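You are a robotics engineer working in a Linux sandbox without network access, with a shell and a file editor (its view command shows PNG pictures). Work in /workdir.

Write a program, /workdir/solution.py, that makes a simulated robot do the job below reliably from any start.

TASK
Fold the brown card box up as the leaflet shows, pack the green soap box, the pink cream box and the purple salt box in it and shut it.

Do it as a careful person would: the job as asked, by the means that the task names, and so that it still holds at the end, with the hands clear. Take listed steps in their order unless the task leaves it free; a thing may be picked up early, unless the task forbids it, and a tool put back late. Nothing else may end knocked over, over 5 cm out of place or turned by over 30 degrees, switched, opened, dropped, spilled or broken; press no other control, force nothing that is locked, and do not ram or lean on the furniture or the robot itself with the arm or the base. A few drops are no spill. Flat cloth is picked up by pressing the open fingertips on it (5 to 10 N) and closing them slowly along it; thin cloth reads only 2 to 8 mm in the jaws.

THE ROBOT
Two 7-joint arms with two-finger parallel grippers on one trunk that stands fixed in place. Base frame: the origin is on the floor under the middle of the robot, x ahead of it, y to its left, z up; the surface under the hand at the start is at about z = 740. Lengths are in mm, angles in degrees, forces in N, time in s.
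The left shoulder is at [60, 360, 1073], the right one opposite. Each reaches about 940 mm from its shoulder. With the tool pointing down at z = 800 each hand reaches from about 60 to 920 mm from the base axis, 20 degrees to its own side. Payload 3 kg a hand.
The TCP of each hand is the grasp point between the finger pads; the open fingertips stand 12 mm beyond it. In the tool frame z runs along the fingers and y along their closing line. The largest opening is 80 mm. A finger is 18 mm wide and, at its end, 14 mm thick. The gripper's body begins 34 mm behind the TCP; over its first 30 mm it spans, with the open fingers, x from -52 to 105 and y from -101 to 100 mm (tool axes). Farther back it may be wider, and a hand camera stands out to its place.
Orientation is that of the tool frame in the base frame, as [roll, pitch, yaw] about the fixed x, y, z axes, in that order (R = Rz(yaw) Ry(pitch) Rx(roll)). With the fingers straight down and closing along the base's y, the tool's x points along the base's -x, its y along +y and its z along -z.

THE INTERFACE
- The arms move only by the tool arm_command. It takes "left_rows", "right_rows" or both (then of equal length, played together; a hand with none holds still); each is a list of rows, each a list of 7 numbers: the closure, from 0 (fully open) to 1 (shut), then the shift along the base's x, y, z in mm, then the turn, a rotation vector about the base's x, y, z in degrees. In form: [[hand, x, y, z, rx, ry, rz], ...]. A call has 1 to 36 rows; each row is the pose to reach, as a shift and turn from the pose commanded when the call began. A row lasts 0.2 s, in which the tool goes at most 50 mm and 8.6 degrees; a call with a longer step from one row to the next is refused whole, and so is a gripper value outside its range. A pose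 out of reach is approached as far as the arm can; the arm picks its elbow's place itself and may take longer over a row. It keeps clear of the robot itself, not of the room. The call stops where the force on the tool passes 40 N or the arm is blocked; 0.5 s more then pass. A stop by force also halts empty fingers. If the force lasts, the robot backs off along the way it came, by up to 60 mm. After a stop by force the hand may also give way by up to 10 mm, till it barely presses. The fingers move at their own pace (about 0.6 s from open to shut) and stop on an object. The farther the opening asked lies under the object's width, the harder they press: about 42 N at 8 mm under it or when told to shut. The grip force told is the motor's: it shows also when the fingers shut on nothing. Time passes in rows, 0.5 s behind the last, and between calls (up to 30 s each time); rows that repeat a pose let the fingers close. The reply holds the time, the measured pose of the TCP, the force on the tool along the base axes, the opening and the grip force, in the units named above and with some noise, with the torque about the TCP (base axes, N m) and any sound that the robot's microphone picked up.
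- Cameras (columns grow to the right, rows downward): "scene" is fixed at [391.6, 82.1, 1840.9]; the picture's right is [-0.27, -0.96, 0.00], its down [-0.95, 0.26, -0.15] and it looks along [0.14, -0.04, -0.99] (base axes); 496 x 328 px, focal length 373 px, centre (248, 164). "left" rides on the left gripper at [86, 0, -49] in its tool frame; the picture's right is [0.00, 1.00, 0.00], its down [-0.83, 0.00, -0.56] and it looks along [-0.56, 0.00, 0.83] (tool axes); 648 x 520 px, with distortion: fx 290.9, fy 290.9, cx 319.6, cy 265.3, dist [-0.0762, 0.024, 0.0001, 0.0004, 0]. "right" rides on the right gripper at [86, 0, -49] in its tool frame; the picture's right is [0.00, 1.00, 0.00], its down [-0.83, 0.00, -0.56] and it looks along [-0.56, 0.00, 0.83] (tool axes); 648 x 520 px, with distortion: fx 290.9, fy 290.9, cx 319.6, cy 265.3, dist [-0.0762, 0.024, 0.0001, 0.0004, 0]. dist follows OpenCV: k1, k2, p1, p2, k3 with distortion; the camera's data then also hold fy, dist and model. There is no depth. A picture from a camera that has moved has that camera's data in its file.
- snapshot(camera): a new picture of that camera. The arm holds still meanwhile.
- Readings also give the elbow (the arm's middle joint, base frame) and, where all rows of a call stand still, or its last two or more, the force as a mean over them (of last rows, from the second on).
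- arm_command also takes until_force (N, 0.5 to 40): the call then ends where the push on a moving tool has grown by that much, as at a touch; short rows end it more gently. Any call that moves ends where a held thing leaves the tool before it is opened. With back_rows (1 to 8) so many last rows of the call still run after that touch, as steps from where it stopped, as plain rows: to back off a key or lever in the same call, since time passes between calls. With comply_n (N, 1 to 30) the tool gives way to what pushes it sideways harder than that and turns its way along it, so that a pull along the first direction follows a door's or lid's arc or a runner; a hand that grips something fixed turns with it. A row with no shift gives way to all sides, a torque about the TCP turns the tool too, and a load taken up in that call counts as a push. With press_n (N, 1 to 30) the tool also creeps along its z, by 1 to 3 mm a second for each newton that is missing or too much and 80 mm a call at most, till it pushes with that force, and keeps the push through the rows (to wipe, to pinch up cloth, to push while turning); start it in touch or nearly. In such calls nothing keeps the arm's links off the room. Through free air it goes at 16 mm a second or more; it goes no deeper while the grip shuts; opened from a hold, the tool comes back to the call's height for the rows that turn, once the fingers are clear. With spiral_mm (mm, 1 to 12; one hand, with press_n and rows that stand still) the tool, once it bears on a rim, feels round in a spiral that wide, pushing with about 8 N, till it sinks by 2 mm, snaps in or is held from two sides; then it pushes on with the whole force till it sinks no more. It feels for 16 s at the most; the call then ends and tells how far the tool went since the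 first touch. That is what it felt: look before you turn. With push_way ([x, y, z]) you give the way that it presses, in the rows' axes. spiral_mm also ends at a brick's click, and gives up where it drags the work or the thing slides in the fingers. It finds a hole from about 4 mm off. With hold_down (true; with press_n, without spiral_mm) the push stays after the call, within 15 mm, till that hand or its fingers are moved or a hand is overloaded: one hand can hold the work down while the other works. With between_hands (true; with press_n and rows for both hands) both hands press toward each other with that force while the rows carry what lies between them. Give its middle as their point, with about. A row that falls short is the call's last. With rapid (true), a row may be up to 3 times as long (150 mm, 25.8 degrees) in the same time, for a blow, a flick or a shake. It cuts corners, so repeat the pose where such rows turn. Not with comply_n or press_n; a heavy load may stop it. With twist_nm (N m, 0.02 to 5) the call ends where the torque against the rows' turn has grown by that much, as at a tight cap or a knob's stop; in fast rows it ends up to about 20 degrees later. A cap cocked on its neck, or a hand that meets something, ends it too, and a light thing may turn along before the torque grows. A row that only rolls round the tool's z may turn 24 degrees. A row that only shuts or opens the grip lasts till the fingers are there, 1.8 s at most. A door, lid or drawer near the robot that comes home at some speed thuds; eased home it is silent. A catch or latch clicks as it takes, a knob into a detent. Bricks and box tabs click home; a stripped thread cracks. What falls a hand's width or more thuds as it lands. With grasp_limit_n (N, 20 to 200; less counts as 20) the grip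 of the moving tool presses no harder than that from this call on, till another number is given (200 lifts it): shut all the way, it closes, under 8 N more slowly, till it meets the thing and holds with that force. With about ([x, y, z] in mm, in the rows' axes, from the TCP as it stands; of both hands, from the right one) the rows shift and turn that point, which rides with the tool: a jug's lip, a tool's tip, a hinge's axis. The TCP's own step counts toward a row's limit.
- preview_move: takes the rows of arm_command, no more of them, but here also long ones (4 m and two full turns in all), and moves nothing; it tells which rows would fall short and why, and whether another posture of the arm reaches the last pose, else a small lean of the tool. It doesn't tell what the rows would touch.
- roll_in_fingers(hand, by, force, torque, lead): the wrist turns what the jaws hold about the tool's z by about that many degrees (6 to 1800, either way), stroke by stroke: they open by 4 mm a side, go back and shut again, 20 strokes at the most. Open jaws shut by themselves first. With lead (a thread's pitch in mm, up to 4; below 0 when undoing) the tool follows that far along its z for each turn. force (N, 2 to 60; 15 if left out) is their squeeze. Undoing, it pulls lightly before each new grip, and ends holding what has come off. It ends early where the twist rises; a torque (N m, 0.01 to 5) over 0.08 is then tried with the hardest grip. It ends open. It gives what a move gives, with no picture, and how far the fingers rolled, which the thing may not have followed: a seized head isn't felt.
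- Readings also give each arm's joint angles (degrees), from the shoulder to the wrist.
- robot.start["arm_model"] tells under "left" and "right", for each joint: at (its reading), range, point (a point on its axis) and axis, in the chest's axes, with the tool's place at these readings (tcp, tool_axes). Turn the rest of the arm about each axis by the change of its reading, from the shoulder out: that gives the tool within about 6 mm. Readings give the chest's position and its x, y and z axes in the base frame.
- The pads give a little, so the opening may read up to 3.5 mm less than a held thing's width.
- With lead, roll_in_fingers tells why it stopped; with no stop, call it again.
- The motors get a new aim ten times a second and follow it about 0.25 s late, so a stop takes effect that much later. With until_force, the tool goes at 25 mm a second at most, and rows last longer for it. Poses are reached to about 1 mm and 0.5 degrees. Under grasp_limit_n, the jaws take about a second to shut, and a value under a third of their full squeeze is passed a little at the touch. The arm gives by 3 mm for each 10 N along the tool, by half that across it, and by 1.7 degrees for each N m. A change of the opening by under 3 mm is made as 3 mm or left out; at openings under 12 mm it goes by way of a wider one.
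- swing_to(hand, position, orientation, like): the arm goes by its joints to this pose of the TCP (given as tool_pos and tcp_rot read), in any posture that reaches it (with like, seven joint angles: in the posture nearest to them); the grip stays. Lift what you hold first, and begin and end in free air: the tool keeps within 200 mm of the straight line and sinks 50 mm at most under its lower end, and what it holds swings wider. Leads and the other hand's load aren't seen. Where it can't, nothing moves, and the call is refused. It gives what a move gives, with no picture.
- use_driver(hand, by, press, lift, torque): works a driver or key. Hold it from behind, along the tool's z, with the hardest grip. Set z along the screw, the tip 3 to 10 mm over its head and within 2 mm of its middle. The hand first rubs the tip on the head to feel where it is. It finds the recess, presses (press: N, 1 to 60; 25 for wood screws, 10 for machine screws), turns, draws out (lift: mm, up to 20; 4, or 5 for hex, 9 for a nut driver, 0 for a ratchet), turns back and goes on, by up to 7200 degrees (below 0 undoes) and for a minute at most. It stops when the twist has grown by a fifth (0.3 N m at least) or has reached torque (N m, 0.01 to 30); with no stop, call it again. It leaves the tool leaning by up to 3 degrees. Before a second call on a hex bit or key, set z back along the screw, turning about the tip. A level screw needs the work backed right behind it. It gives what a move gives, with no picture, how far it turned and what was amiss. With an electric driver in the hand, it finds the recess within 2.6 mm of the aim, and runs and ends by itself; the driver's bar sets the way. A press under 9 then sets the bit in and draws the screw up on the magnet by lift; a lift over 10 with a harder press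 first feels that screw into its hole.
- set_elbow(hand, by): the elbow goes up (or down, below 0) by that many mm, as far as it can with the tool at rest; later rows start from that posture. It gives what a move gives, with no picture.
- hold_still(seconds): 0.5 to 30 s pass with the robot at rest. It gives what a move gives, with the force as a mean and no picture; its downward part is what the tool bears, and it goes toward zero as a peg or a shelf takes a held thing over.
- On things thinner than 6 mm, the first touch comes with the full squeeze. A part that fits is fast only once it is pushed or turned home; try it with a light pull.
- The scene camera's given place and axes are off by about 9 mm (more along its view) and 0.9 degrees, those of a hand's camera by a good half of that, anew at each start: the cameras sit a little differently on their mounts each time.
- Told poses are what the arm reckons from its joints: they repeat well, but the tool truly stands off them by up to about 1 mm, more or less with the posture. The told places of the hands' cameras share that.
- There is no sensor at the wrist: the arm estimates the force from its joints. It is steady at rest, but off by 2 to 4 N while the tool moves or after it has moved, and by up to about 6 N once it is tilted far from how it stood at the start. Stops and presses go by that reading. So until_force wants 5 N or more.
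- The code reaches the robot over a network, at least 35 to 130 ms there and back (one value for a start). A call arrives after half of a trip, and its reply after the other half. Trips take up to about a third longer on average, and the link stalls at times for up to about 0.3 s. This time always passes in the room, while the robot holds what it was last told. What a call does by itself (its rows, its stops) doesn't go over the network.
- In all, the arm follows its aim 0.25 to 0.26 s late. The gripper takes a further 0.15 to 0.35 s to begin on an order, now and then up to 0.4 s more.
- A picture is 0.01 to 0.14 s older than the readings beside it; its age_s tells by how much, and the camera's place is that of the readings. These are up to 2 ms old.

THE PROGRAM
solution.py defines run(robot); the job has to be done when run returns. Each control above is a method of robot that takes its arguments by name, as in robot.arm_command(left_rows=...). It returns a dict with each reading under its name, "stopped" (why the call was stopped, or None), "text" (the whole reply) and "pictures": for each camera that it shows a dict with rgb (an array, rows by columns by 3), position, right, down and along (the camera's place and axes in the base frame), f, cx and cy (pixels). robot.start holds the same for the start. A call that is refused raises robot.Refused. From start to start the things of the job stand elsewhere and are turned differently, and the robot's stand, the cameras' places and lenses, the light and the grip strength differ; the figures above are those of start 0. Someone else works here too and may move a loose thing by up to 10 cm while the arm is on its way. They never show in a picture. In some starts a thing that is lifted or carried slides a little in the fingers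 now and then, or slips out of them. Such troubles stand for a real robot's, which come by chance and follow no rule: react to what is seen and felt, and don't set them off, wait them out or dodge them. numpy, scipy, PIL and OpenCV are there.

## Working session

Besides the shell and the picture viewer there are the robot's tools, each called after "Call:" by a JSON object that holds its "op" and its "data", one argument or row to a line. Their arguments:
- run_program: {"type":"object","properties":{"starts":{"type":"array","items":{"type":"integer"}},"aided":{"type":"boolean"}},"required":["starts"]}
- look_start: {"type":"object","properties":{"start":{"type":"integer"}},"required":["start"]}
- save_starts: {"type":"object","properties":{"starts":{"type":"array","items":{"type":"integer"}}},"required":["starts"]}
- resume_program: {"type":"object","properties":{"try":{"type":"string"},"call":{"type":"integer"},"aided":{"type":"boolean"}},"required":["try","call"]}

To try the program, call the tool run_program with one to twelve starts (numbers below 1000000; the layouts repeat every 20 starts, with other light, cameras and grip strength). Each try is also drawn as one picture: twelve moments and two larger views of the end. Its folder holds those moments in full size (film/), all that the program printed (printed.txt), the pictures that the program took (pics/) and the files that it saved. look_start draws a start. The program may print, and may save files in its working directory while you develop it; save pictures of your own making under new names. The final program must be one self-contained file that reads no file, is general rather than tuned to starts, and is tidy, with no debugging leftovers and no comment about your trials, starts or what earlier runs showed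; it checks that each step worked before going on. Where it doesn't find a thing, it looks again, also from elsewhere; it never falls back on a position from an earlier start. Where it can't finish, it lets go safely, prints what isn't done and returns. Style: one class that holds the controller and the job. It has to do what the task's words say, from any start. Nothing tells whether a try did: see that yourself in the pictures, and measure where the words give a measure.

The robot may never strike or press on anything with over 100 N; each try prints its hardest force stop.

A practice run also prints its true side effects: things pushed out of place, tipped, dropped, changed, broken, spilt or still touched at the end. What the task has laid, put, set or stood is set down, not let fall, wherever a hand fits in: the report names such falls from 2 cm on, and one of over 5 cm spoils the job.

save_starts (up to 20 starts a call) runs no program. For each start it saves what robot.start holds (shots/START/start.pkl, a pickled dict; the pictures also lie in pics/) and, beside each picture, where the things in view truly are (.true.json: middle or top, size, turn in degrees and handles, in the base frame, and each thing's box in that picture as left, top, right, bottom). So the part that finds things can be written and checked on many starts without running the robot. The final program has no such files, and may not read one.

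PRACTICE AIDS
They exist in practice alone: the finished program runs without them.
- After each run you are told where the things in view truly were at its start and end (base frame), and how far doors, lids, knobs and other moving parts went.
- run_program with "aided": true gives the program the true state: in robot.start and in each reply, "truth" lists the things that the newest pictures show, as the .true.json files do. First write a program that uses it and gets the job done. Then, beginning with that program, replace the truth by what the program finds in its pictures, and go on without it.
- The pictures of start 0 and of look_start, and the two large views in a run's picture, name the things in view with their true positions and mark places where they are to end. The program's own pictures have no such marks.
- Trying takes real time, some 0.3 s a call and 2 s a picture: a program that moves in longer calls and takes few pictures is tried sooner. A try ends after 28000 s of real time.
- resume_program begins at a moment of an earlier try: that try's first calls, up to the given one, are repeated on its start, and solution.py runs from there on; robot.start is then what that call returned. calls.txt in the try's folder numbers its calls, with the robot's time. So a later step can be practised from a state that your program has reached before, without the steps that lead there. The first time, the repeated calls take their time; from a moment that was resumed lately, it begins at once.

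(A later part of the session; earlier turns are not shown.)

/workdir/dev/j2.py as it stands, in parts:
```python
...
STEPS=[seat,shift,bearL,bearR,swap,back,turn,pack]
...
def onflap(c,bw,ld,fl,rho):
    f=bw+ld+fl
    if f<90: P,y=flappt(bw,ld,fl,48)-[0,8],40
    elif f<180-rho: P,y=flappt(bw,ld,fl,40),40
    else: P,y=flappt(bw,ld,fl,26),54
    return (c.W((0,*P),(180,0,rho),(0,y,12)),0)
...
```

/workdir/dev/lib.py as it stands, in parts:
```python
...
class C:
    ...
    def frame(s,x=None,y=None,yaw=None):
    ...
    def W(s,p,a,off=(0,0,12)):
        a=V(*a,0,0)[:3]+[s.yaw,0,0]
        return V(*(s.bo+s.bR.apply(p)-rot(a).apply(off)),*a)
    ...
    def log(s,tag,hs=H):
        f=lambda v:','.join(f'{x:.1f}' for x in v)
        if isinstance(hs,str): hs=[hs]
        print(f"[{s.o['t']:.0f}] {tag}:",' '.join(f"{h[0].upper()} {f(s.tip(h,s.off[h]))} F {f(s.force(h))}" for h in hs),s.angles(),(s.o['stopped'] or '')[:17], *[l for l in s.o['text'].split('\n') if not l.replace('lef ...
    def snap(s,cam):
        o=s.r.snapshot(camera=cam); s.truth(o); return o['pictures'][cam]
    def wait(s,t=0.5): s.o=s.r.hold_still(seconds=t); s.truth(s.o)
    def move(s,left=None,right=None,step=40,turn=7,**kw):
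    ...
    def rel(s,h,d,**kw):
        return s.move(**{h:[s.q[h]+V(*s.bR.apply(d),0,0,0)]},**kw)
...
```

```bash
cd /workdir; cat dev/lib.py; cat dev/j1.py
```

```text
import numpy as np, json, time
from scipy.spatial.transform import Rotation as Rot
H=('left','right')
def V(*a): return np.array(a,float)
def sind(a): return np.sin(np.radians(a))
def cosd(a): return np.cos(np.radians(a))
def Rz(a): return Rot.from_euler('z',a,degrees=True)
def rot(a): return Rot.from_euler('xyz',[a[2]+180,a[1],a[0]],degrees=True)   # a = heading, tilt, roll
SHORT={'left side':'LS','right side':'RS','left front ear':'LFE','right front ear':'RFE','left back ear':'LBE','right back ear':'RBE','front wall':'FW','wall top':'WT','inner wall':'IW','back wall':'BW','lid':'LID','left lid wing':'LW','right lid wing':'RW','lid flap':'FL'}
class Count:
    def __init__(s,r): s._r=r; s.n=0; s.start=r.start
    def __getattr__(s,k):
        def f(**a):
            s.n+=1; o=getattr(s._r,k)(**a)
            if 'left_joint angles' in o: open('joints.txt','a').write(json.dumps([s.n,o['t'],o['left_joint angles'],o['right_joint angles']])+'\n')
            return o
        return f
class C:
    def __init__(s,robot):
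        s.r=Count(robot); s.o=robot.start; s.T={}; s.off={h:(0,0,12) for h in H}
        s.q={'left':V(0,0,0,105,0,0),'right':V(0,0,0,255,0,0)};s.g={}
        for h in H: s.sync(h); s.g[h]=min(1,max(0,round(1-s.o[h+'_finger_gap']/80,2)))
        s.truth(s.o); s.bo=V(0,0,0); s.yaw=0; s.bR=Rz(0)
    def truth(s,o):
        s.fresh=set()
        for t in o.get('truth') or []: s.T[t['name']]=t; s.fresh.add(t['name'])
    def frame(s,x=None,y=None,yaw=None):
        if x is None:
            b=s.T['brown card box']; A=[(0,0)]; B=[b['centre'][:2]]
            for k,q in {'left side':(-86.5,0),'right side':(86.5,0),'front wall':(0,-91.5),'back wall':(0,91.5)}.items():
                if 'brown card box '+k in s.fresh: A.append(q); B.append(s.T['brown card box '+k]['pivot'][:2])
            A=V(*A)@[1,1j]; B=V(*B)@[1,1j]
            z=((B-B.mean())*np.conj(A-A.mean())).sum()+8000*np.exp(1j*np.radians(b['yaw'])); z/=abs(z); o=B.mean()-z*A.mean()
            x,y,yaw=o.real,o.imag,np.degrees(np.angle(z)); print('frame',round(x,1),round(y,1),round(yaw,2))
        s.bo=V(x,y,740); s.yaw=yaw; s.bR=Rz(yaw)
    def attach(s,h):
        q=s.meas(h); s.att=(h,s.tip(h),q[3]-s.yaw)
    def track(s):
        h,p,a=s.att; q=s.meas(h); s.yaw=q[3]-a; s.bR=Rz(s.yaw); s.bo=q[:3]+rot(q[3:]).apply((0,0,12))-s.bR.apply(p); s.bo[2]=740
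        k=(s.bo.copy(),s.yaw,s.bR); print('track',s.bo[:2].round(1),round(s.yaw,2),end=' '); s.frame(); s.bo,s.yaw,s.bR=k
    def meas(s,h):
        r,p,y=s.o[h+'_tcp_rot']; y+=360*round((s.q[h][3]-y)/360)
        return V(*s.o[h+'_tool_pos'],y,p,r%360-180)
    def sync(s,h): s.q[h]=s.meas(h)
    def W(s,p,a,off=(0,0,12)):
        a=V(*a,0,0)[:3]+[s.yaw,0,0]
        return V(*(s.bo+s.bR.apply(p)-rot(a).apply(off)),*a)
    def tip(s,h,off=(0,0,12)):
        q=s.meas(h); return s.bR.inv().apply(q[:3]+rot(q[3:]).apply(off)-s.bo)
    def force(s,h): return s.bR.inv().apply(s.o[h+'_ft_force'])
    def ang(s,k):
        return s.T['brown card box '+{v:n for n,v in SHORT.items()}[k]]['now']
    def angles(s):
        seen=s.__dict__.setdefault('seen',{}); a=''
        for k,v in SHORT.items():
            if 'brown card box '+k in s.fresh:
                n=s.T['brown card box '+k]['now']
                if abs(n-seen.get(v,0))>0.9: a+=f' {v}={n:.0f}'; seen[v]=n
        b=s.T.get('brown card box')
        k=f" box={b['centre'][0]:.0f},{b['centre'][1]:.0f},{b['centre'][2]:.0f} y{b['yaw']:.0f} t{b['tilt']}"
        if k!=seen.get('box'): a+=k; seen['box']=k
        return a
    def log(s,tag,hs=H):
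        f=lambda v:','.join(f'{x:.1f}' for x in v)
        if isinstance(hs,str): hs=[hs]
        print(f"[{s.o['t']:.0f}] {tag}:",' '.join(f"{h[0].upper()} {f(s.tip(h,s.off[h]))} F {f(s.force(h))}" for h in hs),s.angles(),(s.o['stopped'] or '')[:17], *[l for l in s.o['text'].split('\n') if not l.replace('left','right').startswith(('t:','chest','stopped','right_tool','right_tcp','right_ft','right_mean','right_wrist','right_finger_gap','right_grip_f','right_joint','right_elbow','right joints'))])
    def snap(s,cam):
        o=s.r.snapshot(camera=cam); s.truth(o); return o['pictures'][cam]
    def wait(s,t=0.5): s.o=s.r.hold_still(seconds=t); s.truth(s.o)
    def move(s,left=None,right=None,step=40,turn=7,**kw):
        "each: list of q or (q,g) world waypoints"
        ways={h:[t if isinstance(t,tuple) else (t,None) for t in w] for h,w in (('left',left),('right',right)) if w is not None}
        n=max(len(w) for w in ways.values()); rows={h:[] for h in ways}
        cur={h:(s.q[h],s.g[h]) for h in ways}
        for i in range(n):
            seg={}
            for h,w in ways.items():
                q,g=w[min(i,len(w)-1)]; seg[h]=(q-cur[h][0],cur[h][1] if g is None else g)
            m=max(int(max(np.linalg.norm(d[:3])/step,np.linalg.norm(d[3:])/turn)-1e-6)+1 for d,g in seg.values())
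            for h,(d,g) in seg.items():
                rows[h]+=[(cur[h][0]+d*k/m,g) for k in range(1,m+1)]; cur[h]=rows[h][-1]
        N=len(next(iter(rows.values()))); i=0
        while i<N:
            j=i+1
            while j<N and j-i<36 and all(np.abs(rows[h][j][0]-s.q[h])[3:].sum()<150 for h in ways): j+=1
            a={h+'_rows':[[float(g),*map(float,(q-s.q[h])[:3]),*map(float,(rot(q[3:])*rot(s.q[h][3:]).inv()).as_rotvec(degrees=True))] for q,g in rows[h][i:j]] for h in ways}
            s.o=s.r.arm_command(**a,**kw); s.truth(s.o)
            for h in ways: s.q[h],s.g[h]=rows[h][j-1]
            short='out of reach' in s.o['text']
            if s.o['stopped'] or short:
                for h in ways: s.sync(h)
                if short or not kw.get('until_force') and 'grasp_limit_n' not in kw or 'limit' in s.o['stopped']:
                    s.log('!!'); print(s.o['text'].split('\n')[-1]); raise SystemExit
                break
            i=j
        return s.o
    def go(s,h,*pts,**kw):
        off=s.off[h]=kw.pop('off',s.off[h])
        return s.move(**{h:[(s.W(t[0],t[1],off),t[2] if len(t)>2 else None) for t in pts]},**kw)
    def rel(s,h,d,**kw):
        return s.move(**{h:[s.q[h]+V(*s.bR.apply(d),0,0,0)]},**kw)
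def run(robot):
    import pickle
    c=C(robot); marks={}
    if RESUME:
        st=pickle.loads(bytes.fromhex(RESUME[1])); c.r.n=st.pop('n'); c.__dict__.update(st); c.truth(robot.start); c.wait()
        for h in H:
            if np.linalg.norm(c.meas(h)[:3]-c.q[h][:3])>15: c.sync(h); print('resynced',h)
    on=not RESUME
    try:
        for f in STEPS+[None]:
            name=f.__name__ if f else 'end'
            if RESUME and name==RESUME[0]: on=True
            if not on: continue
            marks[name]=pickle.loads(pickle.dumps({**{k:v for k,v in c.__dict__.items() if k!='r'},'n':c.r.n}))
            marks[name]['o']={k:v for k,v in c.o.items() if k not in('pictures','truth')}
            pickle.dump(marks,open('marks.pkl','wb'))
            print(f'--- {name} (call {c.r.n})')
            if f: f(c)
    except SystemExit: pass
HL=(180,-8,0)
def hold(c):
    c.snap('scene'); c.frame()
    c.move(left=[(c.W((0,85,120),HL),0),c.W((0,85,12),HL)],right=[(c.W((-110,-160,200),(270,0,0)),0),c.W((-110,-72,60),(270,0,0))])
    c.go('left',((0,85,-2),HL),step=3,until_force=6); c.log('touch')
    c.rel('left',(0,0,-8),step=4); c.log('press')
    c.snap('right'); c.frame()
def cmd(c,h):
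    return c.bR.inv().apply(c.q[h][:3]+rot(c.q[h][3:]).apply(c.off[h])-c.bo), tuple(c.q[h][3:]-[c.yaw,0,0])
def settle(c,h,o,p,R,bias):
    "folder h down to the table at p, holder o pressing again"
    c.go(h,((*p,20),R),((*p,4),R))
    c.go(h,((*p,-3),R),step=1.5,until_force=5); c.log('table',h)
    w={h:[c.q[h]+V(0,0,0.4,0,0,0)]}
    if c.o['stopped']:
        c.sync(o); f=c.force(o)[2]; d=(24-f)/2.6
        w[o]=[c.q[o]+V(*c.bR.apply(V(-0.25*d,0,-d)+bias),0,0,0)]
    c.move(**w,step=4); c.log('up')
    return cmd(c,h)[0][2]
def side(c,s,pre=7):
    if s<0: c.attach('left')
    c.track()
    R=(270,0,s*1.5); off=(0,s*14,12); Y=-72; x=(86.5)
    c.go('right',((s*150,Y,85),R,1),off=off)
    z=settle(c,'right','left',(s*148,Y),R,V(s,0,0)); r=58.5-pre; c.track()
    arc=lambda t:((s*(x+r*cosd(t)),Y,z+58*sind(t)-0.1*t),R)
    c.go('right',((s*145,Y,z),R),((s*(x+r),Y,z-(1.0 if s>0 else -0.5)),R),arc(0.1),*[arc(t) for t in (3,8,15,25,35,45,55)],step=10); c.log('lift'); c.track()
    R2=(270,10,0)
    def arc(t):
        if t<=90: return ((s*(x+54*cosd(t)+1.5*sind(t)),Y,58.5*sind(t)-11),R2)
        return ((s*(x+48.5*cosd(t)+1.5*sind(t)),Y,1.5+48.5*sind(t)-1.5*cosd(t)),R2)
    c.go('right',((s*150,Y,38),R),((s*150,Y,4),R2),((s*139,Y,5),R2),*[arc(t) for t in (22,30,40,50,62,75,90,105,120,135)],((s*45,Y,17),R2),step=20); c.log('over')
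    c.wait(5); c.log('held')
    c.go('right',*[arc(t) for t in (135,120,105,90)],((s*108,Y,50),R2),((s*108,Y,85),R2)); c.log('back')
def sideL(c): side(c,-1)
def sideR(c): side(c,1)
def ear(c,s):
    c.track()
    R=(270,12,-20*s); g=1-30/80; z=26
    c.go('right',((s*126,-128,95),R,g),((s*126,-128,z),R),off=(0,s*29,12),step=25)
    c.go('right',*[((s*(88-46*sind(b)),-97-46*cosd(b),z),R) for b in (-30,-10,10,30,50,65,80)]); c.log('in','right')
    R=(270,20,0)
    c.go('right',((s*98,-99,z+2),R),((s*98,-89,z+3),R),((s*89,-84,z+4),R),((s*88,-50,z+5),R),off=(0,-s*15,12),step=20); c.log('along','right')
    c.wait(1.5)
    c.go('right',((s*88.5,-88,z+4),R),((s*93,-104,z+8),R),((s*98,-115,90),R),step=25); c.log('out','right')
def earR(c): ear(c,1)
def earL(c): ear(c,-1); c.snap('right'); c.snap('scene'); c.log('ears')
STEPS=[hold,sideL,sideR,earR,earL]
def front1(c):
    c.track()
    R=(180,0,1.5); off=(0,14,12)
    c.go('right',((-50,-200,110),(270,0,0),1),((0,-217,100),R),off=off)
    z=settle(c,'right','left',(0,-216.5),R,V(0,-1,0)); r=122-6; c.track()
    arc=lambda t:((0,-91.5-r*cosd(t),z+r*sind(t)),R)
    c.go('right',((0,-213.5,z),R),((0,-209,z),R),*[arc(t) for t in (2,5,10,17,25)],step=15); c.log('lift')
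    c.go('right',*[arc(t) for t in (33,42,52,62)],step=15); c.log('lift')
    c.go('right',((0,-185,110),R),((0,-220,70),R),((0,-220,7),R),step=25); c.log('off')
def front2(c):
    c.track(); g=0.5
    c.go('right',((0,-209,8),(180,0,0)),((0,-205,24),(180,0,0)),((0,-198,40),(180,0,-3)),((0,-187,55),(180,0,-8)),step=20); c.log('curl')
    c.go('right',((0,-161,77),(180,0,-15),g),((0,-137,85),(180,0,-25)),off=(0,34,12),step=10); c.log('curl')
    R=(180,0,-30)
    c.go('right',((0,-115,78),R),((0,-97,69),R),step=15); c.log('push')
    c.go('right',((0,-92,69),R),step=15); c.log('push')
    c.wait(2); c.log('held')
def roll(c):
    c.track(); g=42; R=(180,0,-35)
    def M(fw,psi,s,rho=35):
        H3=V(-91.5-58*cosd(fw),1.5+58*sind(fw))+6.8*V(-cosd(fw+psi*0.6),sind(fw+psi*0.6)); f=fw+psi
        k=1.5+7*abs(sind(f-180+rho))
        return ((0,*(H3+s*V(-cosd(f),sind(f))+k*V(-sind(f),-cosd(f)))),R)
    c.go('right',((0,-115,72),(180,0,-30)),((0,-138,98),R,1-g/80),step=15)
    c.go('right',M(66,12,41),M(73,22,41),M(78,35,40),off=(0,g/2+7,12),step=12); c.log('roll')
    c.go('right',M(78,50,39),step=12); c.log('roll')
    c.go('right',M(79,62,38),((0,-60,80),R),step=12); c.log('roll')
    c.go('right',((0,-59,66),R),step=6); c.log('roll')
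    c.sync('left'); c.go('left',((0,85,12),HL),((0,200,120),HL)); c.log('away')
def tuck(c):
    c.snap('left')
    def Q(psi,s,rho):
        H3=V(-91.5,59.5)+6.8*V(sind(psi*0.55),cosd(psi*0.55)); q=H3+s*V(sind(psi),cosd(psi))+1.5*V(-cosd(psi),sind(psi))
        g=(q[0]+93.5)/cosd(rho); m=q-g/2*V(cosd(rho),sind(rho))
        return ((0,*m),(180,0,-rho),1-g/80)
    c.go('right',Q(105,27,30),Q(115,28,22),off=(0,0,12),step=8); c.log('tuck','right')
    c.go('right',Q(125,29,15),Q(135,29,8),Q(145,30,0),step=8); c.log('tuck','right')
    c.go('right',Q(155,30,0),Q(165,30,0),*[((0,-88,29),(180,0,0),1-6/80)]*4); c.log('shut','right'); print(c.o['right_finger_gap'],c.o['right_grip_force'])
    c.snap('left'); c.snap('right')
STEPS+=[front1,front2,roll,tuck]
def click(c):
    R=(180,0,0); G=lambda:print(c.o['right_finger_gap'],c.o['right_grip_force'])
    c.go('right',*[((0,-83,37),R,1-20/80)]*3,*[((0,-79,37),R,1-30/80)]*3,((0,-79,16),R),step=8); c.log('low','right'); G()
    c.go('right',*[((0,-86,16),R,1)]*6); c.log('shut','right'); G()
    for i in range(6):
        g=c.o['right_finger_gap']
        if g<10.5: break
        c.go('right',*[((0,-87,16),R,1-(g+1)/80)]*3); c.log('ease','right'); G()
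        c.go('right',*[((0,-87,16),R,1)]*4); c.log('shut','right'); G()
    print([k for k in c.o if not k.startswith(('left','right'))])
    c.go('right',*[((0,-85,16),R,1-30/80)]*4); c.log('ease','right'); G()
    c.snap('right'); c.log('seen')
STEPS+=[click]
def seat(c):
    R=(180,0,0); G=lambda:print(c.o['right_finger_gap'],c.o['right_grip_force'],[c.ang(k) for k in ('FW','WT','IW')])
    for g in (11,10,9,7):
        c.go('right',*[((0,-85,17),R,1-15/80)]*2,*[((0,-85,17),R,1-g/80)]*5); c.log('pinch','right'); G()
        c.go('right',((0,-85,9),R),((0,-85,9),R),step=4); c.log('palm','right'); G()
    c.go('right',((0,-85,17),R),*[((0,-85,17),R,1-15/80)]*3);G()
    for i in range(2):
        c.go('right',*[((0,-85,16),R,1)]*6,grasp_limit_n=200); c.log('shut','right'); G()
        c.go('right',*[((0,-85,17),R,1-12.5/80)]*3);G()
    c.go('right',*[((0,-85,17),R,1-30/80)]*3,((0,-85,90),R),((0,-86,70),R,1),((0,-86,70),R,1),((0,-86,66),R,1)); c.log('above','right')
    c.go('right',((0,-86,48),R),step=3); c.log('top','right'); G()
STEPS+=[seat]
```

```bash
cd /workdir; cat dev/j2.py; cat dev/build.py; cat runs/043*/printed.txt | tail -60; ls runs/043*/pics
```

```text
def G(c,h='right'): return f"gap {c.o[h+'_finger_gap']} {c.o[h+'_grip_force']}N"
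RP=(180,0,0)
def seat(c):
    for g in (7,6,8,5):
        c.go('right',*[((0,-86,17),RP,1-15/80)]*2,*[((0,-86,17),RP,1-g/80)]*5,((0,-86,8),RP),((0,-86,8),RP),step=4.5); c.log('seat '+G(c),'right')
        if 'click' in c.o['text']: break
    c.go('right',*[((0,-86,8),RP,1-15/80)]*3,((0,-86,3),RP),((0,-86,3),RP),step=3); c.log('home '+G(c),'right')
    c.go('right',((0,-86,15),RP),*[((0,-86,15),RP,1)]*4); c.log('grip '+G(c),'right')
    c.snap('right'); c.snap('left'); c.frame(); c.attach('right')
def carry(c,x,y,yaw,z=0):
    h,p,a=c.att; c.frame(x,y,yaw); c.go('right',(p+[0,0,z],(a,0,0)),off=(0,0,12),step=20,turn=4)
def shift(c):
    carry(c,500,115,-20,1); c.log('moved')
    carry(c,500,115,-20,-7); c.log('pressed')
def bear(c,s):
    c.track()
    R=(90,6,0); z=36
    def P(b,z=z,r=40):
        k=16*abs(cosd(b))+10*abs(sind(b))
        return ((s*(86.5-r*sind(b)+k*cosd(b)),89+r*cosd(b)+k*sind(b),z),R)
    c.go('left',(*P(-45,100),1),P(-45),*[P(b) for b in (-20,5,30,55,80,105,130,145,158)],off=(0,0,12),step=30); c.log('in')
    c.wait(2.5)
    c.go('left',P(130),P(105),P(80),P(70,100),step=30); c.log('out')
def bearL(c): bear(c,-1)
def bearR(c): bear(c,1); c.snap('left'); c.log('ears')
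def carry(c,x,y,yaw,z=0):
    h,p,a=c.att; c.frame(x,y,yaw); c.go(h,(p+[0,0,z],(a,0,0)),off=(0,0,12),step=20,turn=4)
def tipped(c,a,z):
    h,p,hd=c.att; e=V(0,92,0)
    return c.W(e+Rot.from_euler('x',-a,degrees=True).apply(p-e)+[0,0,z],(hd,0,a))
def swap(c):
    c.track(); h,p,a=c.att
    c.go('right',(p,(a,0,0)),*[(p,(a,0,0),0.6)]*3,(p+[0,0,70],(a,0,0)),off=(0,0,12))
    c.move(right=[V(450,-280,950,230,0,0)],left=[c.W((0,60,110),(140,0,0))])
    c.go('left',((0,-88,85),RP,0.6),((0,-88,26),RP),((0,-88,20),RP),((0,-88,17),RP),*[((0,-88,17),RP,1)]*5,off=(0,0,12),step=30); c.log('grip '+G(c,'left'),'left'); c.snap('left'); c.frame(); c.attach('left')
def back(c):
    carry(c,500,100,0,1)
    for a in (30,60,90):
        c.move(left=[tipped(c,b,1) for b in range(a-25,a+1,5)],step=25,turn=5); c.log('tipped '+G(c,'left'),'left'); print(c.o['left_joint angles'])
    c.snap('scene'); c.log('held','left'); c.wait(4)
    c.move(left=[tipped(c,b,1) for b in range(85,-1,-5)],step=25,turn=5); c.snap('scene'); c.log('back','left')
def turn(c):
    carry(c,490,110,-35,0); c.log('turned')
    h,p,a=c.att; c.go(h,*[(p,(a,0,0),0.6)]*3,(p+[0,0,90],(a,0,0))); c.snap(h); c.frame()
    c.go(h,((-200,-40,200),(180,0,0))); c.snap('scene'); c.log('free')
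def pack1(c,name,X,Y,hd,z0):
    t=c.T[name]; w=min(t['size'][:2]); yaw=t['yaw']+(0 if t['size'][0]>t['size'][1] else 90)
    want=hd+c.yaw; a=yaw+180*round((min(max(want,190),300)-yaw)/180)
    q=lambda z:V(*t['centre'][:2],740+z+12,a,0,0)
    c.move(right=[(q(120),1-(w+26)/80),q(30),q(z0)],step=35)
    c.move(right=[(q(z0),1)]*6,grasp_limit_n=20); c.log('grip '+G(c),'right')
    c.move(right=[q(z0+15),q(110)],step=25); c.log('lift '+G(c),'right')
    R=(hd,0,0); c.go('right',((X,Y,110),R),((X,Y,z0+12),R),off=(0,0,12),step=30,grasp_limit_n=20); c.log('over '+G(c),'right')
    if c.o['stopped']: print(c.o['text']); return
    c.go('right',((X,Y,z0+2),R),step=4); c.log('down '+G(c),'right')
    c.go('right',*[((X,Y,z0+2),R,1-(w+5)/80)]*4,((X,Y,35),R),((X,Y,120),R),step=25,grasp_limit_n=200); c.snap('right'); c.log('off '+G(c),'right')
    t=c.T[name]; print(name,c.bR.inv().apply(t['centre']-c.bo).round(1),t['yaw']-c.yaw); c.frame()
def pack(c):
    for n,*a in (('green soap box',-33,25,270,12),('pink cream box',0,-41,180,13.5),('purple salt box',34,25,270,12)):
        for i in range(3):
            c.snap('scene'); c.snap('right')
            if np.linalg.norm(c.T[n]['centre'][:2]-c.bo[:2])<80: break
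            pack1(c,n,*a)
STEPS=[seat,shift,bearL,bearR,swap,back,turn,pack]
def cmd(c,h):
    return c.bR.inv().apply(c.q[h][:3]+rot(c.q[h][3:]).apply(c.off[h])-c.bo), tuple(c.q[h][3:]-[c.yaw,0,0])
def settle(c,h,o,p,R,bias):
    c.go(h,((*p,20),R),((*p,4),R))
    c.go(h,((*p,-3),R),step=1.5,until_force=5); c.log('table',h)
    w={h:[c.q[h]+V(0,0,0.4,0,0,0)]}
    if c.o['stopped']:
        c.sync(o); f=c.force(o)[2]; d=(24-f)/2.6
        w[o]=[c.q[o]+V(*c.bR.apply(V(0,0,-d)+bias),0,0,0)]
    c.move(**w,step=4); c.log('up')
    return cmd(c,h)[0][2]
def place(c):
    c.wait(); c.sync('left'); c.sync('right'); R=RP
    c.go('right',((0,-88,110),R,0.6),((0,-88,30),R),((0,-88,23),R),((0,-88,19),R),*[((0,-88,19),R,1)]*5,off=(0,0,12),step=30); c.log('grip '+G(c),'right'); c.snap('right'); c.frame(); c.attach('right')
    c.move(left=[V(450,380,950,90,0,0)])
    carry(c,545,-130,0,0)
    h,p,a=c.att; c.go(h,*[(p,(a,0,0),0.6)]*3,(p+[0,0,110],(a,0,0))); c.snap(h); c.snap('scene'); c.frame(); c.log('placed')
def holdlid(c):
    R=(270,4,0)
    c.go('right',((0,150,130),R,0.05),((0,154,50),R),((0,160,22),R),((0,163,8),R),step=25)
    c.go('right',((0,163,-2),R),step=2,until_force=8); c.log('touch')
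    c.rel('right',(0,0,-6),step=3); c.snap('right'); c.snap('left'); c.log('press'); c.frame(); c.attach('right')
def wing(c,s,pre=7):
    c.track()
    R=(90,21,-s*1.5); off=(0,-s*14,11.5); Y=288; x=81.7; w=51.3
    c.go('left',((s*140,Y,85),R,1),off=off)
    z=settle(c,'left','right',(s*136,Y),R,V(s,0,0)); r=w-pre; c.track()
    arc=lambda t:((s*(x+r*cosd(t)),Y,z+w*sind(t)-0.1*t),R)
    c.go('left',((s*133,Y,z),R),((s*(x+r),Y,z-1.0),R),arc(0.1),*[arc(t) for t in (3,8,15,25,35,45,55)],step=10); c.log('lift'); c.track()
    R2=(90,21,0)
    def arc(t):
        if t<=90: return ((s*(x+(w-4.5)*cosd(t)+1.5*sind(t)),Y,w*sind(t)-11),R2)
        return ((s*(x+(w-10)*cosd(t)+1.5*sind(t)),Y,1.5+(w-10)*sind(t)-1.5*cosd(t)),R2)
    c.go('left',((s*138,Y,34),R),((s*138,Y,4),R2)); c.log('off')
    c.go('left',((s*128,Y,5),R2),*[arc(t) for t in (24,32,40,50,62,75,90,105,120,135,150,165)],step=20); c.log('over')
    c.wait(4); c.log('held')
    c.go('left',*[arc(t) for t in (150,135,120,105,90)],((s*100,Y,45),R2),((s*100,Y,85),R2)); c.snap('left'); c.log('back')
def wingL(c): wing(c,-1)
def wingR(c): wing(c,1)
def flap(c,pre=7):
    c.track()
    R=(180,0,-1.5); off=(0,-14,12); x=323; w=48
    c.go('left',((0,380,100),(135,0,0),1),((0,376,60),R),off=off)
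    z=settle(c,'left','right',(0,374),R,V(0,1,0)); r=w-pre; c.track()
    arc=lambda t:((0,x+r*cosd(t),z+w*sind(t)-0.1*t),R)
    c.go('left',((0,371,z),R),((0,x+r,z-1.0),R),arc(0.1),*[arc(t) for t in (3,8,15,25,35,45,55)],step=10); c.log('lift'); c.track()
    R2=(180,0,0)
    def arc(t):
        if t<=90: return ((0,x+(w-4.5)*cosd(t)+1.5*sind(t),w*sind(t)-11),R2)
        return ((0,x+(w-10)*cosd(t)+1.5*sind(t),1.5+(w-10)*sind(t)-1.5*cosd(t)),R2)
    c.go('left',((0,376,34),R),((0,376,4),R2)); c.log('off')
    c.go('left',((0,366,5),R2),*[arc(t) for t in (25,32,40,50,62,75,90,105)],step=20); c.log('over')
    c.wait(2); c.log('held')
    c.go('left',*[arc(t) for t in (90,70,50)],((0,375,30),R2),((0,375,85),R2)); c.snap('left'); c.log('back')
    c.rel('right',(0,-5,30),step=8); c.rel('right',(0,-30,100)); c.snap('right'); c.snap('scene'); c.log('free')
STEPS+=[place,holdlid,wingL,wingR,flap]

def lidpt(bw,ld,u,w=0):
    f=bw+ld
    return V(91.5+58.2*cosd(bw)+u*cosd(f)-w*sind(f),1.5+58.2*sind(bw)+u*sind(f)+w*cosd(f))
def flappt(bw,ld,fl,r):
    f=bw+ld+fl
    return lidpt(bw,ld,173.3)+r*V(cosd(f),sind(f))+1.5*V(sind(f),-cosd(f))
def onflap(c,bw,ld,fl,rho):
    f=bw+ld+fl
    if f<90: P,y=flappt(bw,ld,fl,48)-[0,8],40
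    elif f<180-rho: P,y=flappt(bw,ld,fl,40),40
    else: P,y=flappt(bw,ld,fl,26),54
    return (c.W((0,*P),(180,0,rho),(0,y,12)),0)
def swing(c):
    c.frame()
    c.move(left=[V(430,430,950,120,0,0)])
    c.go('right',((0,250,130),(220,0,0),0),((0,364,100),RP),((0,364,33),RP),off=(0,40,12))
    for S in (((0,0,56,0),(0,0,66,0),(3,10,66,0)),((12,18,64,0),(25,28,62,0)),((38,38,61,0),(50,47,60,0)),((62,55,60,-10),(74,62,60,-20)),((84,67,62,-25),)):
        c.move(right=[onflap(c,*s) for s in S],step=12); c.snap('right'); c.log(f'swing {S[-1]}','right')
def tuckflap(c):
    c.snap('scene'); c.frame()
    R=(90,12,0)
    c.go('left',((0,190,130),R,0),((0,150,50),R),((0,115,48),R),off=(-9,0,12),step=30)
    c.go('left',((0,93.5,48),R),step=6); c.snap('left'); c.log('backed')
    for S in (((88,68,80,-25),),((90,68,92,-25),(90,68,104,-25)),((90,73,103,-25),(90,78,100,-25))):
        c.move(right=[onflap(c,*s) for s in S],step=6); c.snap('right'); c.log(f'tuck {S[-1]}')
    c.rel('right',(0,-25,8),step=6); c.snap('right'); c.log('off')
def press(c):
    c.go('right',((0,-110,125),(180,0,-10),1),((0,-62,120),RP),((0,-62,100),RP),off=(0,0,12),step=25)
    c.go('right',((0,-66,56),RP),step=4,until_force=10); c.snap('right'); c.log('pressed')
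    c.wait(3); c.rel('right',(0,0,80)); c.log('up')
    c.go('left',((0,130,55),(90,12,0)),((0,180,160),(90,12,0))); c.wait(5); c.snap('left'); c.snap('right'); c.snap('scene'); c.log('free')
STEPS+=[swing,tuckflap,press]
"build.py job.py [run mark [step]] : solution.py from lib + job, resuming at a run's mark"
import sys,glob,pickle
res='None'
if len(sys.argv)>2:
    run=sorted(glob.glob(f'/workdir/runs/{sys.argv[2]}*'))[-1]
    st=pickle.load(open(glob.glob(run+'/**/marks.pkl',recursive=True)[0],'rb'))[sys.argv[3]]
    res=repr((sys.argv[-1],pickle.dumps(st).hex())); print('resume',run.split('/')[-1],st['n'])
open('/workdir/solution.py','w').write(open('/workdir/dev/lib.py').read()+open(sys.argv[1]).read()+f'\nRESUME={res}\n')
--- swing (call 186)
frame 549.4 -126.4 -0.26
[343] swing (3, 10, 66, 0): R 0.2,328.9,81.5 F 1.2,1.0,-0.3  BW=11 FL=67 box=549,-129,741 y0 t0 
[346] swing (25, 28, 62, 0): R 0.4,233.6,201.4 F -0.4,2.0,-0.2  BW=41 LID=4 FL=70 box=549,-133,741 y0 t0 
[350] swing (50, 47, 60, 0): R 0.4,72.0,234.8 F 0.2,0.6,1.8  BW=74 LID=11 FL=90 box=549,-135,741 y0 t0 
[354] swing (74, 62, 60, -20): R 0.3,-55.9,168.8 F 1.2,0.6,2.8  BW=90 LID=38 FL=103 
[355] swing (84, 67, 62, -25): R -0.0,-88.8,124.6 F 0.6,-0.2,0.6  BW=86 LID=61 FL=86 box=548,-134,741 y0 t0 
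--- tuckflap (call 198)
frame 548.2 -133.6 -0.12
[361] backed: L 0.4,94.9,47.1 F 1.2,2.1,2.0 R 1.4,-82.0,124.8 F -0.3,-0.0,0.0  LBE=90 BW=88 LID=58 FL=88 box=549,-133,741 y0 t0 
[362] tuck (88, 68, 80, -25): L 0.8,93.5,47.3 F 0.9,0.9,2.1 R 0.4,-93.4,103.9 F 0.6,0.5,0.4  BW=90 LID=64 FL=84 box=548,-133,741 y0 t0 
[364] tuck (90, 68, 104, -25): L 0.9,94.0,47.2 F 0.9,1.9,1.8 R 0.7,-86.7,93.0 F 0.0,-1.2,1.4  LID=67 FL=100 
[366] tuck (90, 78, 100, -25): L 0.8,93.8,47.3 F 1.1,1.5,1.8 R 0.5,-93.1,64.2 F 1.2,-0.4,0.4  LID=77 FL=97 
[367] off: L 0.7,93.5,47.3 F 0.8,0.1,2.0 R 0.3,-117.7,71.7 F 1.0,0.8,1.1  LS=89 BW=88 LID=73 FL=68 box=548,-134,741 y0 t0 
--- press (call 210)
[373] pressed: L 0.9,93.6,47.5 F 1.4,-0.1,2.4 R 0.3,-65.3,55.6 F -0.4,1.0,0.5  BW=53 LID=34 box=548,-201,741 y0 t0 
[378] up: L 0.7,93.5,46.9 F 1.5,-0.9,2.2 R 0.1,-66.5,135.2 F 0.2,0.6,0.3  BW=43 LID=37 FL=60 box=600,-214,741 y7 t0  the left forearm leant on something, up to 9 N
[384] free: L 0.5,180.1,159.5 F 1.0,-1.0,0.9 R 0.2,-65.4,134.9 F 0.7,0.6,1.2  FL=69 
--- end (call 220)
235_scene.json
235_scene.png
240_right.json
240_right.png
242_right.json
242_right.png
244_right.json
244_right.png
247_right.json
247_right.png
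249_right.json
249_right.png
250_scene.json
250_scene.png
253_left.json
253_left.png
255_right.json
255_right.png
257_right.json
257_right.png
259_right.json
259_right.png
261_right.json
261_right.png
264_right.json
264_right.png
270_left.json
270_left.png
271_right.json
271_right.png
272_scene.json
272_scene.png
```

```bash
cd /workdir; cat tools/sheet.py; python3 tools/sheet.py 043 4 0.6 249_right 255_right 257_right 259_right 261_right 264_right 253_left 250_scene; ls runs/043*/ runs/043*/film
```

```text
import sys,glob
from PIL import Image, ImageDraw
# sheet.py run cols scale names...
run=sorted(glob.glob(f'/workdir/runs/{sys.argv[1]}*'))[-1]; cols=int(sys.argv[2]); sc=float(sys.argv[3])
names=sys.argv[4:] or [p.split('/')[-1][:-4] for p in sorted(glob.glob(run+'/pics/*.png')) if '/000_' not in p]
fs=[]
for n in names: fs+=sorted(glob.glob(f'{run}/pics/{n}*.png')) if '/' not in n else sorted(glob.glob(f'{run}/{n}*.png'))
w,h=int(648*sc),int(520*sc); rows=(len(fs)+cols-1)//cols
o=Image.new('RGB',(w*cols,h*rows))
for i,f in enumerate(fs):
    im=Image.open(f).convert('RGB')
    if 'left' in f or 'right' in f: im=im.rotate(180)
    k=min(w/im.width,h/im.height); im=im.resize((int(im.width*k),int(im.height*k)),Image.LANCZOS)
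    ImageDraw.Draw(im).text((4,4),f.split('/')[-1][:-4],fill=(255,255,0)); o.paste(im,(w*(i%cols),h*(i//cols)))
o.save('/workdir/view/a.png')
runs/043_start8/:
calls.txt
film
film.png
joints.txt
marks.pkl
pics
printed.txt
solution.py

runs/043_start8/film:
00_292s.png
01_311s.png
02_311s.png
03_329s.png
04_334s.png
05_354s.png
06_354s.png
07_355s.png
08_377s.png
09_385s.png
10_385s.png
11_385s.png
```

View /workdir/view/a.png

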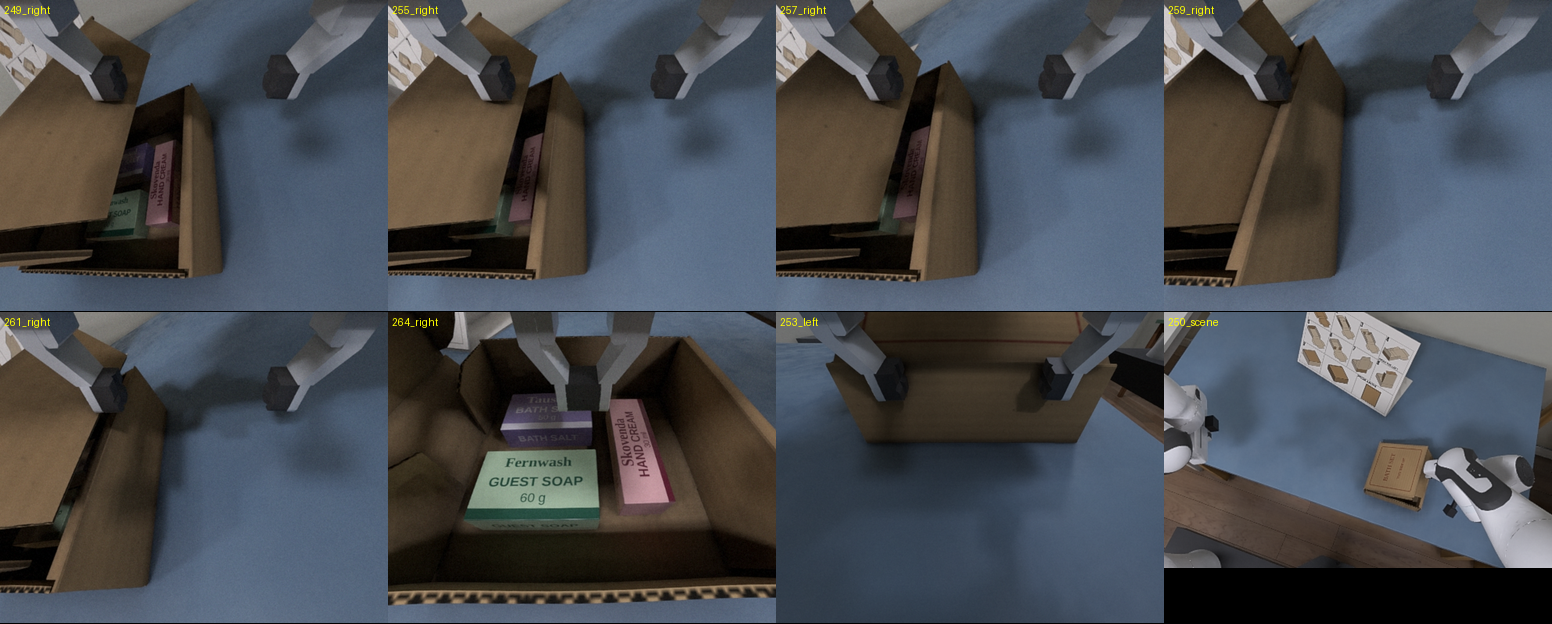

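```bash
cd /workdir; python3 - <<'E'
s=open('dev/j2.py').read()
i=s.index('def tuckflap(c):')
s=s[:i]+'''def cup(c,rho,Y=93.5,z=45): return (c.W((0,Y,z),(180,0,rho),(0,40,12)),0)
def tuckflap(c):
    c.snap('scene'); c.frame(); c.off['left']=(0,40,12)
    c.move(left=[cup(c,20,230,130),cup(c,44,130,60),cup(c,44,110,45)],step=30)
    c.move(left=[cup(c,42)],step=6); c.snap('left'); c.log('backed')
    for S,rho in ((((88,68,80,-25),),38),(((90,68,92,-25),(90,68,104,-25)),34),(((90,73,103,-25),(90,78,100,-25)),22)):
        c.move(right=[onflap(c,*s) for s in S],left=[cup(c,rho)],step=6,turn=4); c.snap('right'); c.log(f'tuck {S[-1]}')
    c.rel('right',(0,-25,8),step=6); c.snap('right'); c.log('off')
def press(c):
    c.rel('right',(0,-60,30))
    for rho,z in ((17,45),(12,45),(12,42),(12,39)):
        c.move(left=[cup(c,rho,z=z)],turn=2,step=3); c.snap('right'); c.log(f'pressed {rho} {z}')
    c.wait(5); c.move(left=[cup(c,12,100,50),cup(c,12,130,130)],step=8); c.snap('right'); c.snap('left'); c.log('up')
    c.wait(10); c.snap('left'); c.snap('right'); c.snap('scene'); c.log('free')
STEPS+=[swing,tuckflap,press]
'''
open('dev/j2.py','w').write(s)
E
python3 dev/build.py dev/j2.py 043 tuckflap
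```

```text
resume 043_start8 198
```

Call:
{"op": "resume_program", "data": {
  "try": "043_start8",
  "call": 198,
  "aided": true
}}

```text
start 8: the program ran to its end; ended at 394 s after 30 calls; force stops 0; side effects: none; picture: runs/044_start8/film.png
truly, at the start (base frame, mm): brown card box middle [519.0, 142.0, 741.0], turned 1.0 degrees; green soap box middle [564.0, -214.0, 751.0], turned -152.0 degrees; brown card box inside top [519.0, 144.0, 743.0], turned 1.0 degrees; pink cream box middle [545.0, -302.0, 751.0], turned -11.0 degrees; purple salt box middle [765.0, -258.0, 751.0], turned -108.0 degrees; brown card box back wall middle [517.0, 263.0, 741.0], turned to -0.0 degrees (shut 90.0, open 0.0); brown card box right side middle [635.0, 144.0, 741.0], turned to -0.0 degrees (shut 90.0, open 0.0); brown card box right back ear middle [632.0, 262.0, 741.0], turned to 0.0 degrees (shut 90.0, open 0.0); brown card box left side middle [403.0, 140.0, 741.0], turned to -0.0 degrees (shut 90.0, open 0.0); brown card box front wall middle [521.0, 22.0, 741.0], turned to -0.0 degrees (shut 90.0, open 0.0); brown card box left back ear middle [401.0, 258.0, 741.0], turned to 0.0 degrees (shut 90.0, open 0.0); brown card box right front ear middle [636.0, 27.0, 741.0], turned to -0.0 degrees (shut 90.0, open 0.0); brown card box inner wall middle [522.0, -43.0, 741.0], turned to -0.0 degrees (shut 90.0, open 0.0); brown card box wall top middle [521.0, -11.0, 741.0], turned to -0.0 degrees (shut 90.0, open 0.0); brown card box left front ear middle [405.0, 23.0, 741.0], turned to -0.0 degrees (shut 90.0, open 0.0); brown card box lid middle [515.0, 379.0, 741.0], turned to 0.0 degrees (shut 90.0, open 0.0)
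truly, at the end (base frame, mm): brown card box middle [549.0, -135.0, 741.0], turned 0.0 degrees; brown card box back wall middle [549.0, -43.0, 771.0], turned to 88.0 degrees (shut 90.0, open 0.0); brown card box lid middle [549.0, -128.0, 796.0], turned to 94.2 degrees (shut 90.0, open 0.0); brown card box left back ear middle [492.0, -47.0, 771.0], turned to 89.6 degrees (shut 90.0, open 0.0); brown card box wall top middle [549.0, -224.0, 800.0], turned to 87.9 degrees (shut 90.0, open 0.0); brown card box front wall middle [548.0, -227.0, 771.0], turned to 89.5 degrees (shut 90.0, open 0.0); brown card box inner wall middle [549.0, -220.0, 771.0], turned to 91.4 degrees (shut 90.0, open 0.0); brown card box lid flap middle [549.0, -215.0, 768.0], turned to 85.6 degrees (shut 90.0, open 0.0); brown card box left front ear middle [491.0, -223.0, 771.0], turned to 89.6 degrees (shut 90.0, open 0.0); brown card box left lid wing middle [469.0, -131.0, 773.0], turned to 95.6 degrees (shut 90.0, open 0.0); brown card box right lid wing middle [628.0, -131.0, 773.0], turned to 96.5 degrees (shut 90.0, open 0.0); brown card box left side middle [462.0, -135.0, 771.0], turned to 89.6 degrees (shut 90.0, open 0.0); brown card box right side middle [636.0, -136.0, 771.0], turned to 89.6 degrees (shut 90.0, open 0.0); leaflet middle [909.0, 150.0, 873.0], turned -106.0 degrees
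truly, parts that move: brown card box back wall turns from 90 (shut) to 0 (open) degrees: -0 at the start, -0 to 90.1 on the way, 88 at the end; brown card box right side turns from 90 (shut) to 0 (open) degrees: -0 at the start, -0 to 89.6 on the way, 89.6 at the end; brown card box right back ear turns from 90 (shut) to 0 (open) degrees: 0 at the start, 0 to 90 on the way, 90 at the end; brown card box left side turns from 90 (shut) to 0 (open) degrees: -0 at the start, -0 to 89.6 on the way, 89.6 at the end; brown card box front wall turns from 90 (shut) to 0 (open) degrees: -0 at the start, -0 to 89.5 on the way, 89.5 at the end; brown card box left back ear turns from 90 (shut) to 0 (open) degrees: 0 at the start, 0 to 93.6 on the way, 89.6 at the end; brown card box right front ear turns from 90 (shut) to 0 (open) degrees: -0 at the start, -0 to -0 on the way, -0 at the end; brown card box inner wall turns from 90 (shut) to 0 (open) degrees: -0 at the start, -0 to 91.4 on the way, 91.4 at the end
--- tuckflap (call 199)
frame 548.4 -133.4 -0.26
[362] backed: L 1.2,94.6,45.1 F -0.0,4.2,4.8 R 1.6,-82.9,124.4 F 1.5,-1.0,0.7  LBE=90 BW=89 LID=58 FL=88 box=549,-133,741 y0 t0 
[363] tuck (88, 68, 80, -25): L 0.2,93.3,44.5 F 0.6,2.3,3.7 R 0.8,-93.5,103.2 F 1.1,-1.0,1.0  BW=90 LID=64 FL=85 box=549,-134,741 y0 t0 
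[364] tuck (90, 68, 104, -25): L 0.5,94.9,44.8 F 1.0,3.1,2.9 R 0.6,-86.5,92.5 F 0.6,-1.0,0.5  BW=88 LID=70 FL=99 box=548,-134,741 y0 t0 
[366] tuck (90, 78, 100, -25): L 0.9,94.2,45.4 F 1.2,1.8,4.9 R 0.3,-93.0,64.2 F 0.7,-0.9,0.0  LS=89 LID=81 FL=95 box=549,-134,741 y0 t0 
[368] off: L 0.8,94.1,45.1 F 0.3,0.9,4.5 R 0.3,-117.1,71.5 F 0.6,1.5,0.4  FL=94 box=549,-135,741 y0 t0 
--- press (call 211)
[371] pressed 17 45: L 0.8,94.1,45.0 F 2.6,0.0,4.0 R 1.0,-177.0,101.1 F 0.8,1.4,-0.6  LID=87 FL=91 
[372] pressed 12 45: L 0.4,93.8,45.6 F 0.2,0.7,4.5 R 1.0,-176.9,101.1 F 0.8,1.7,-0.4  LID=92 FL=88 
[373] pressed 12 42: L 0.5,93.5,42.4 F -0.1,0.6,5.4 R 0.9,-176.9,101.2 F 0.7,1.4,-0.3  LID=94 FL=86 
[374] pressed 12 39: L 0.6,93.3,41.1 F -0.8,1.4,8.9 R 0.9,-176.9,101.2 F 0.8,1.6,-0.3  
[383] up: L 0.5,129.8,129.2 F 0.9,-1.4,1.7 R 1.0,-177.0,101.1 F 0.8,1.5,-0.5  
[393] free: L 0.6,129.8,129.2 F 0.8,-1.3,1.7 R 1.0,-177.0,101.2 F 0.9,1.5,-0.4  
--- end (call 228)
```

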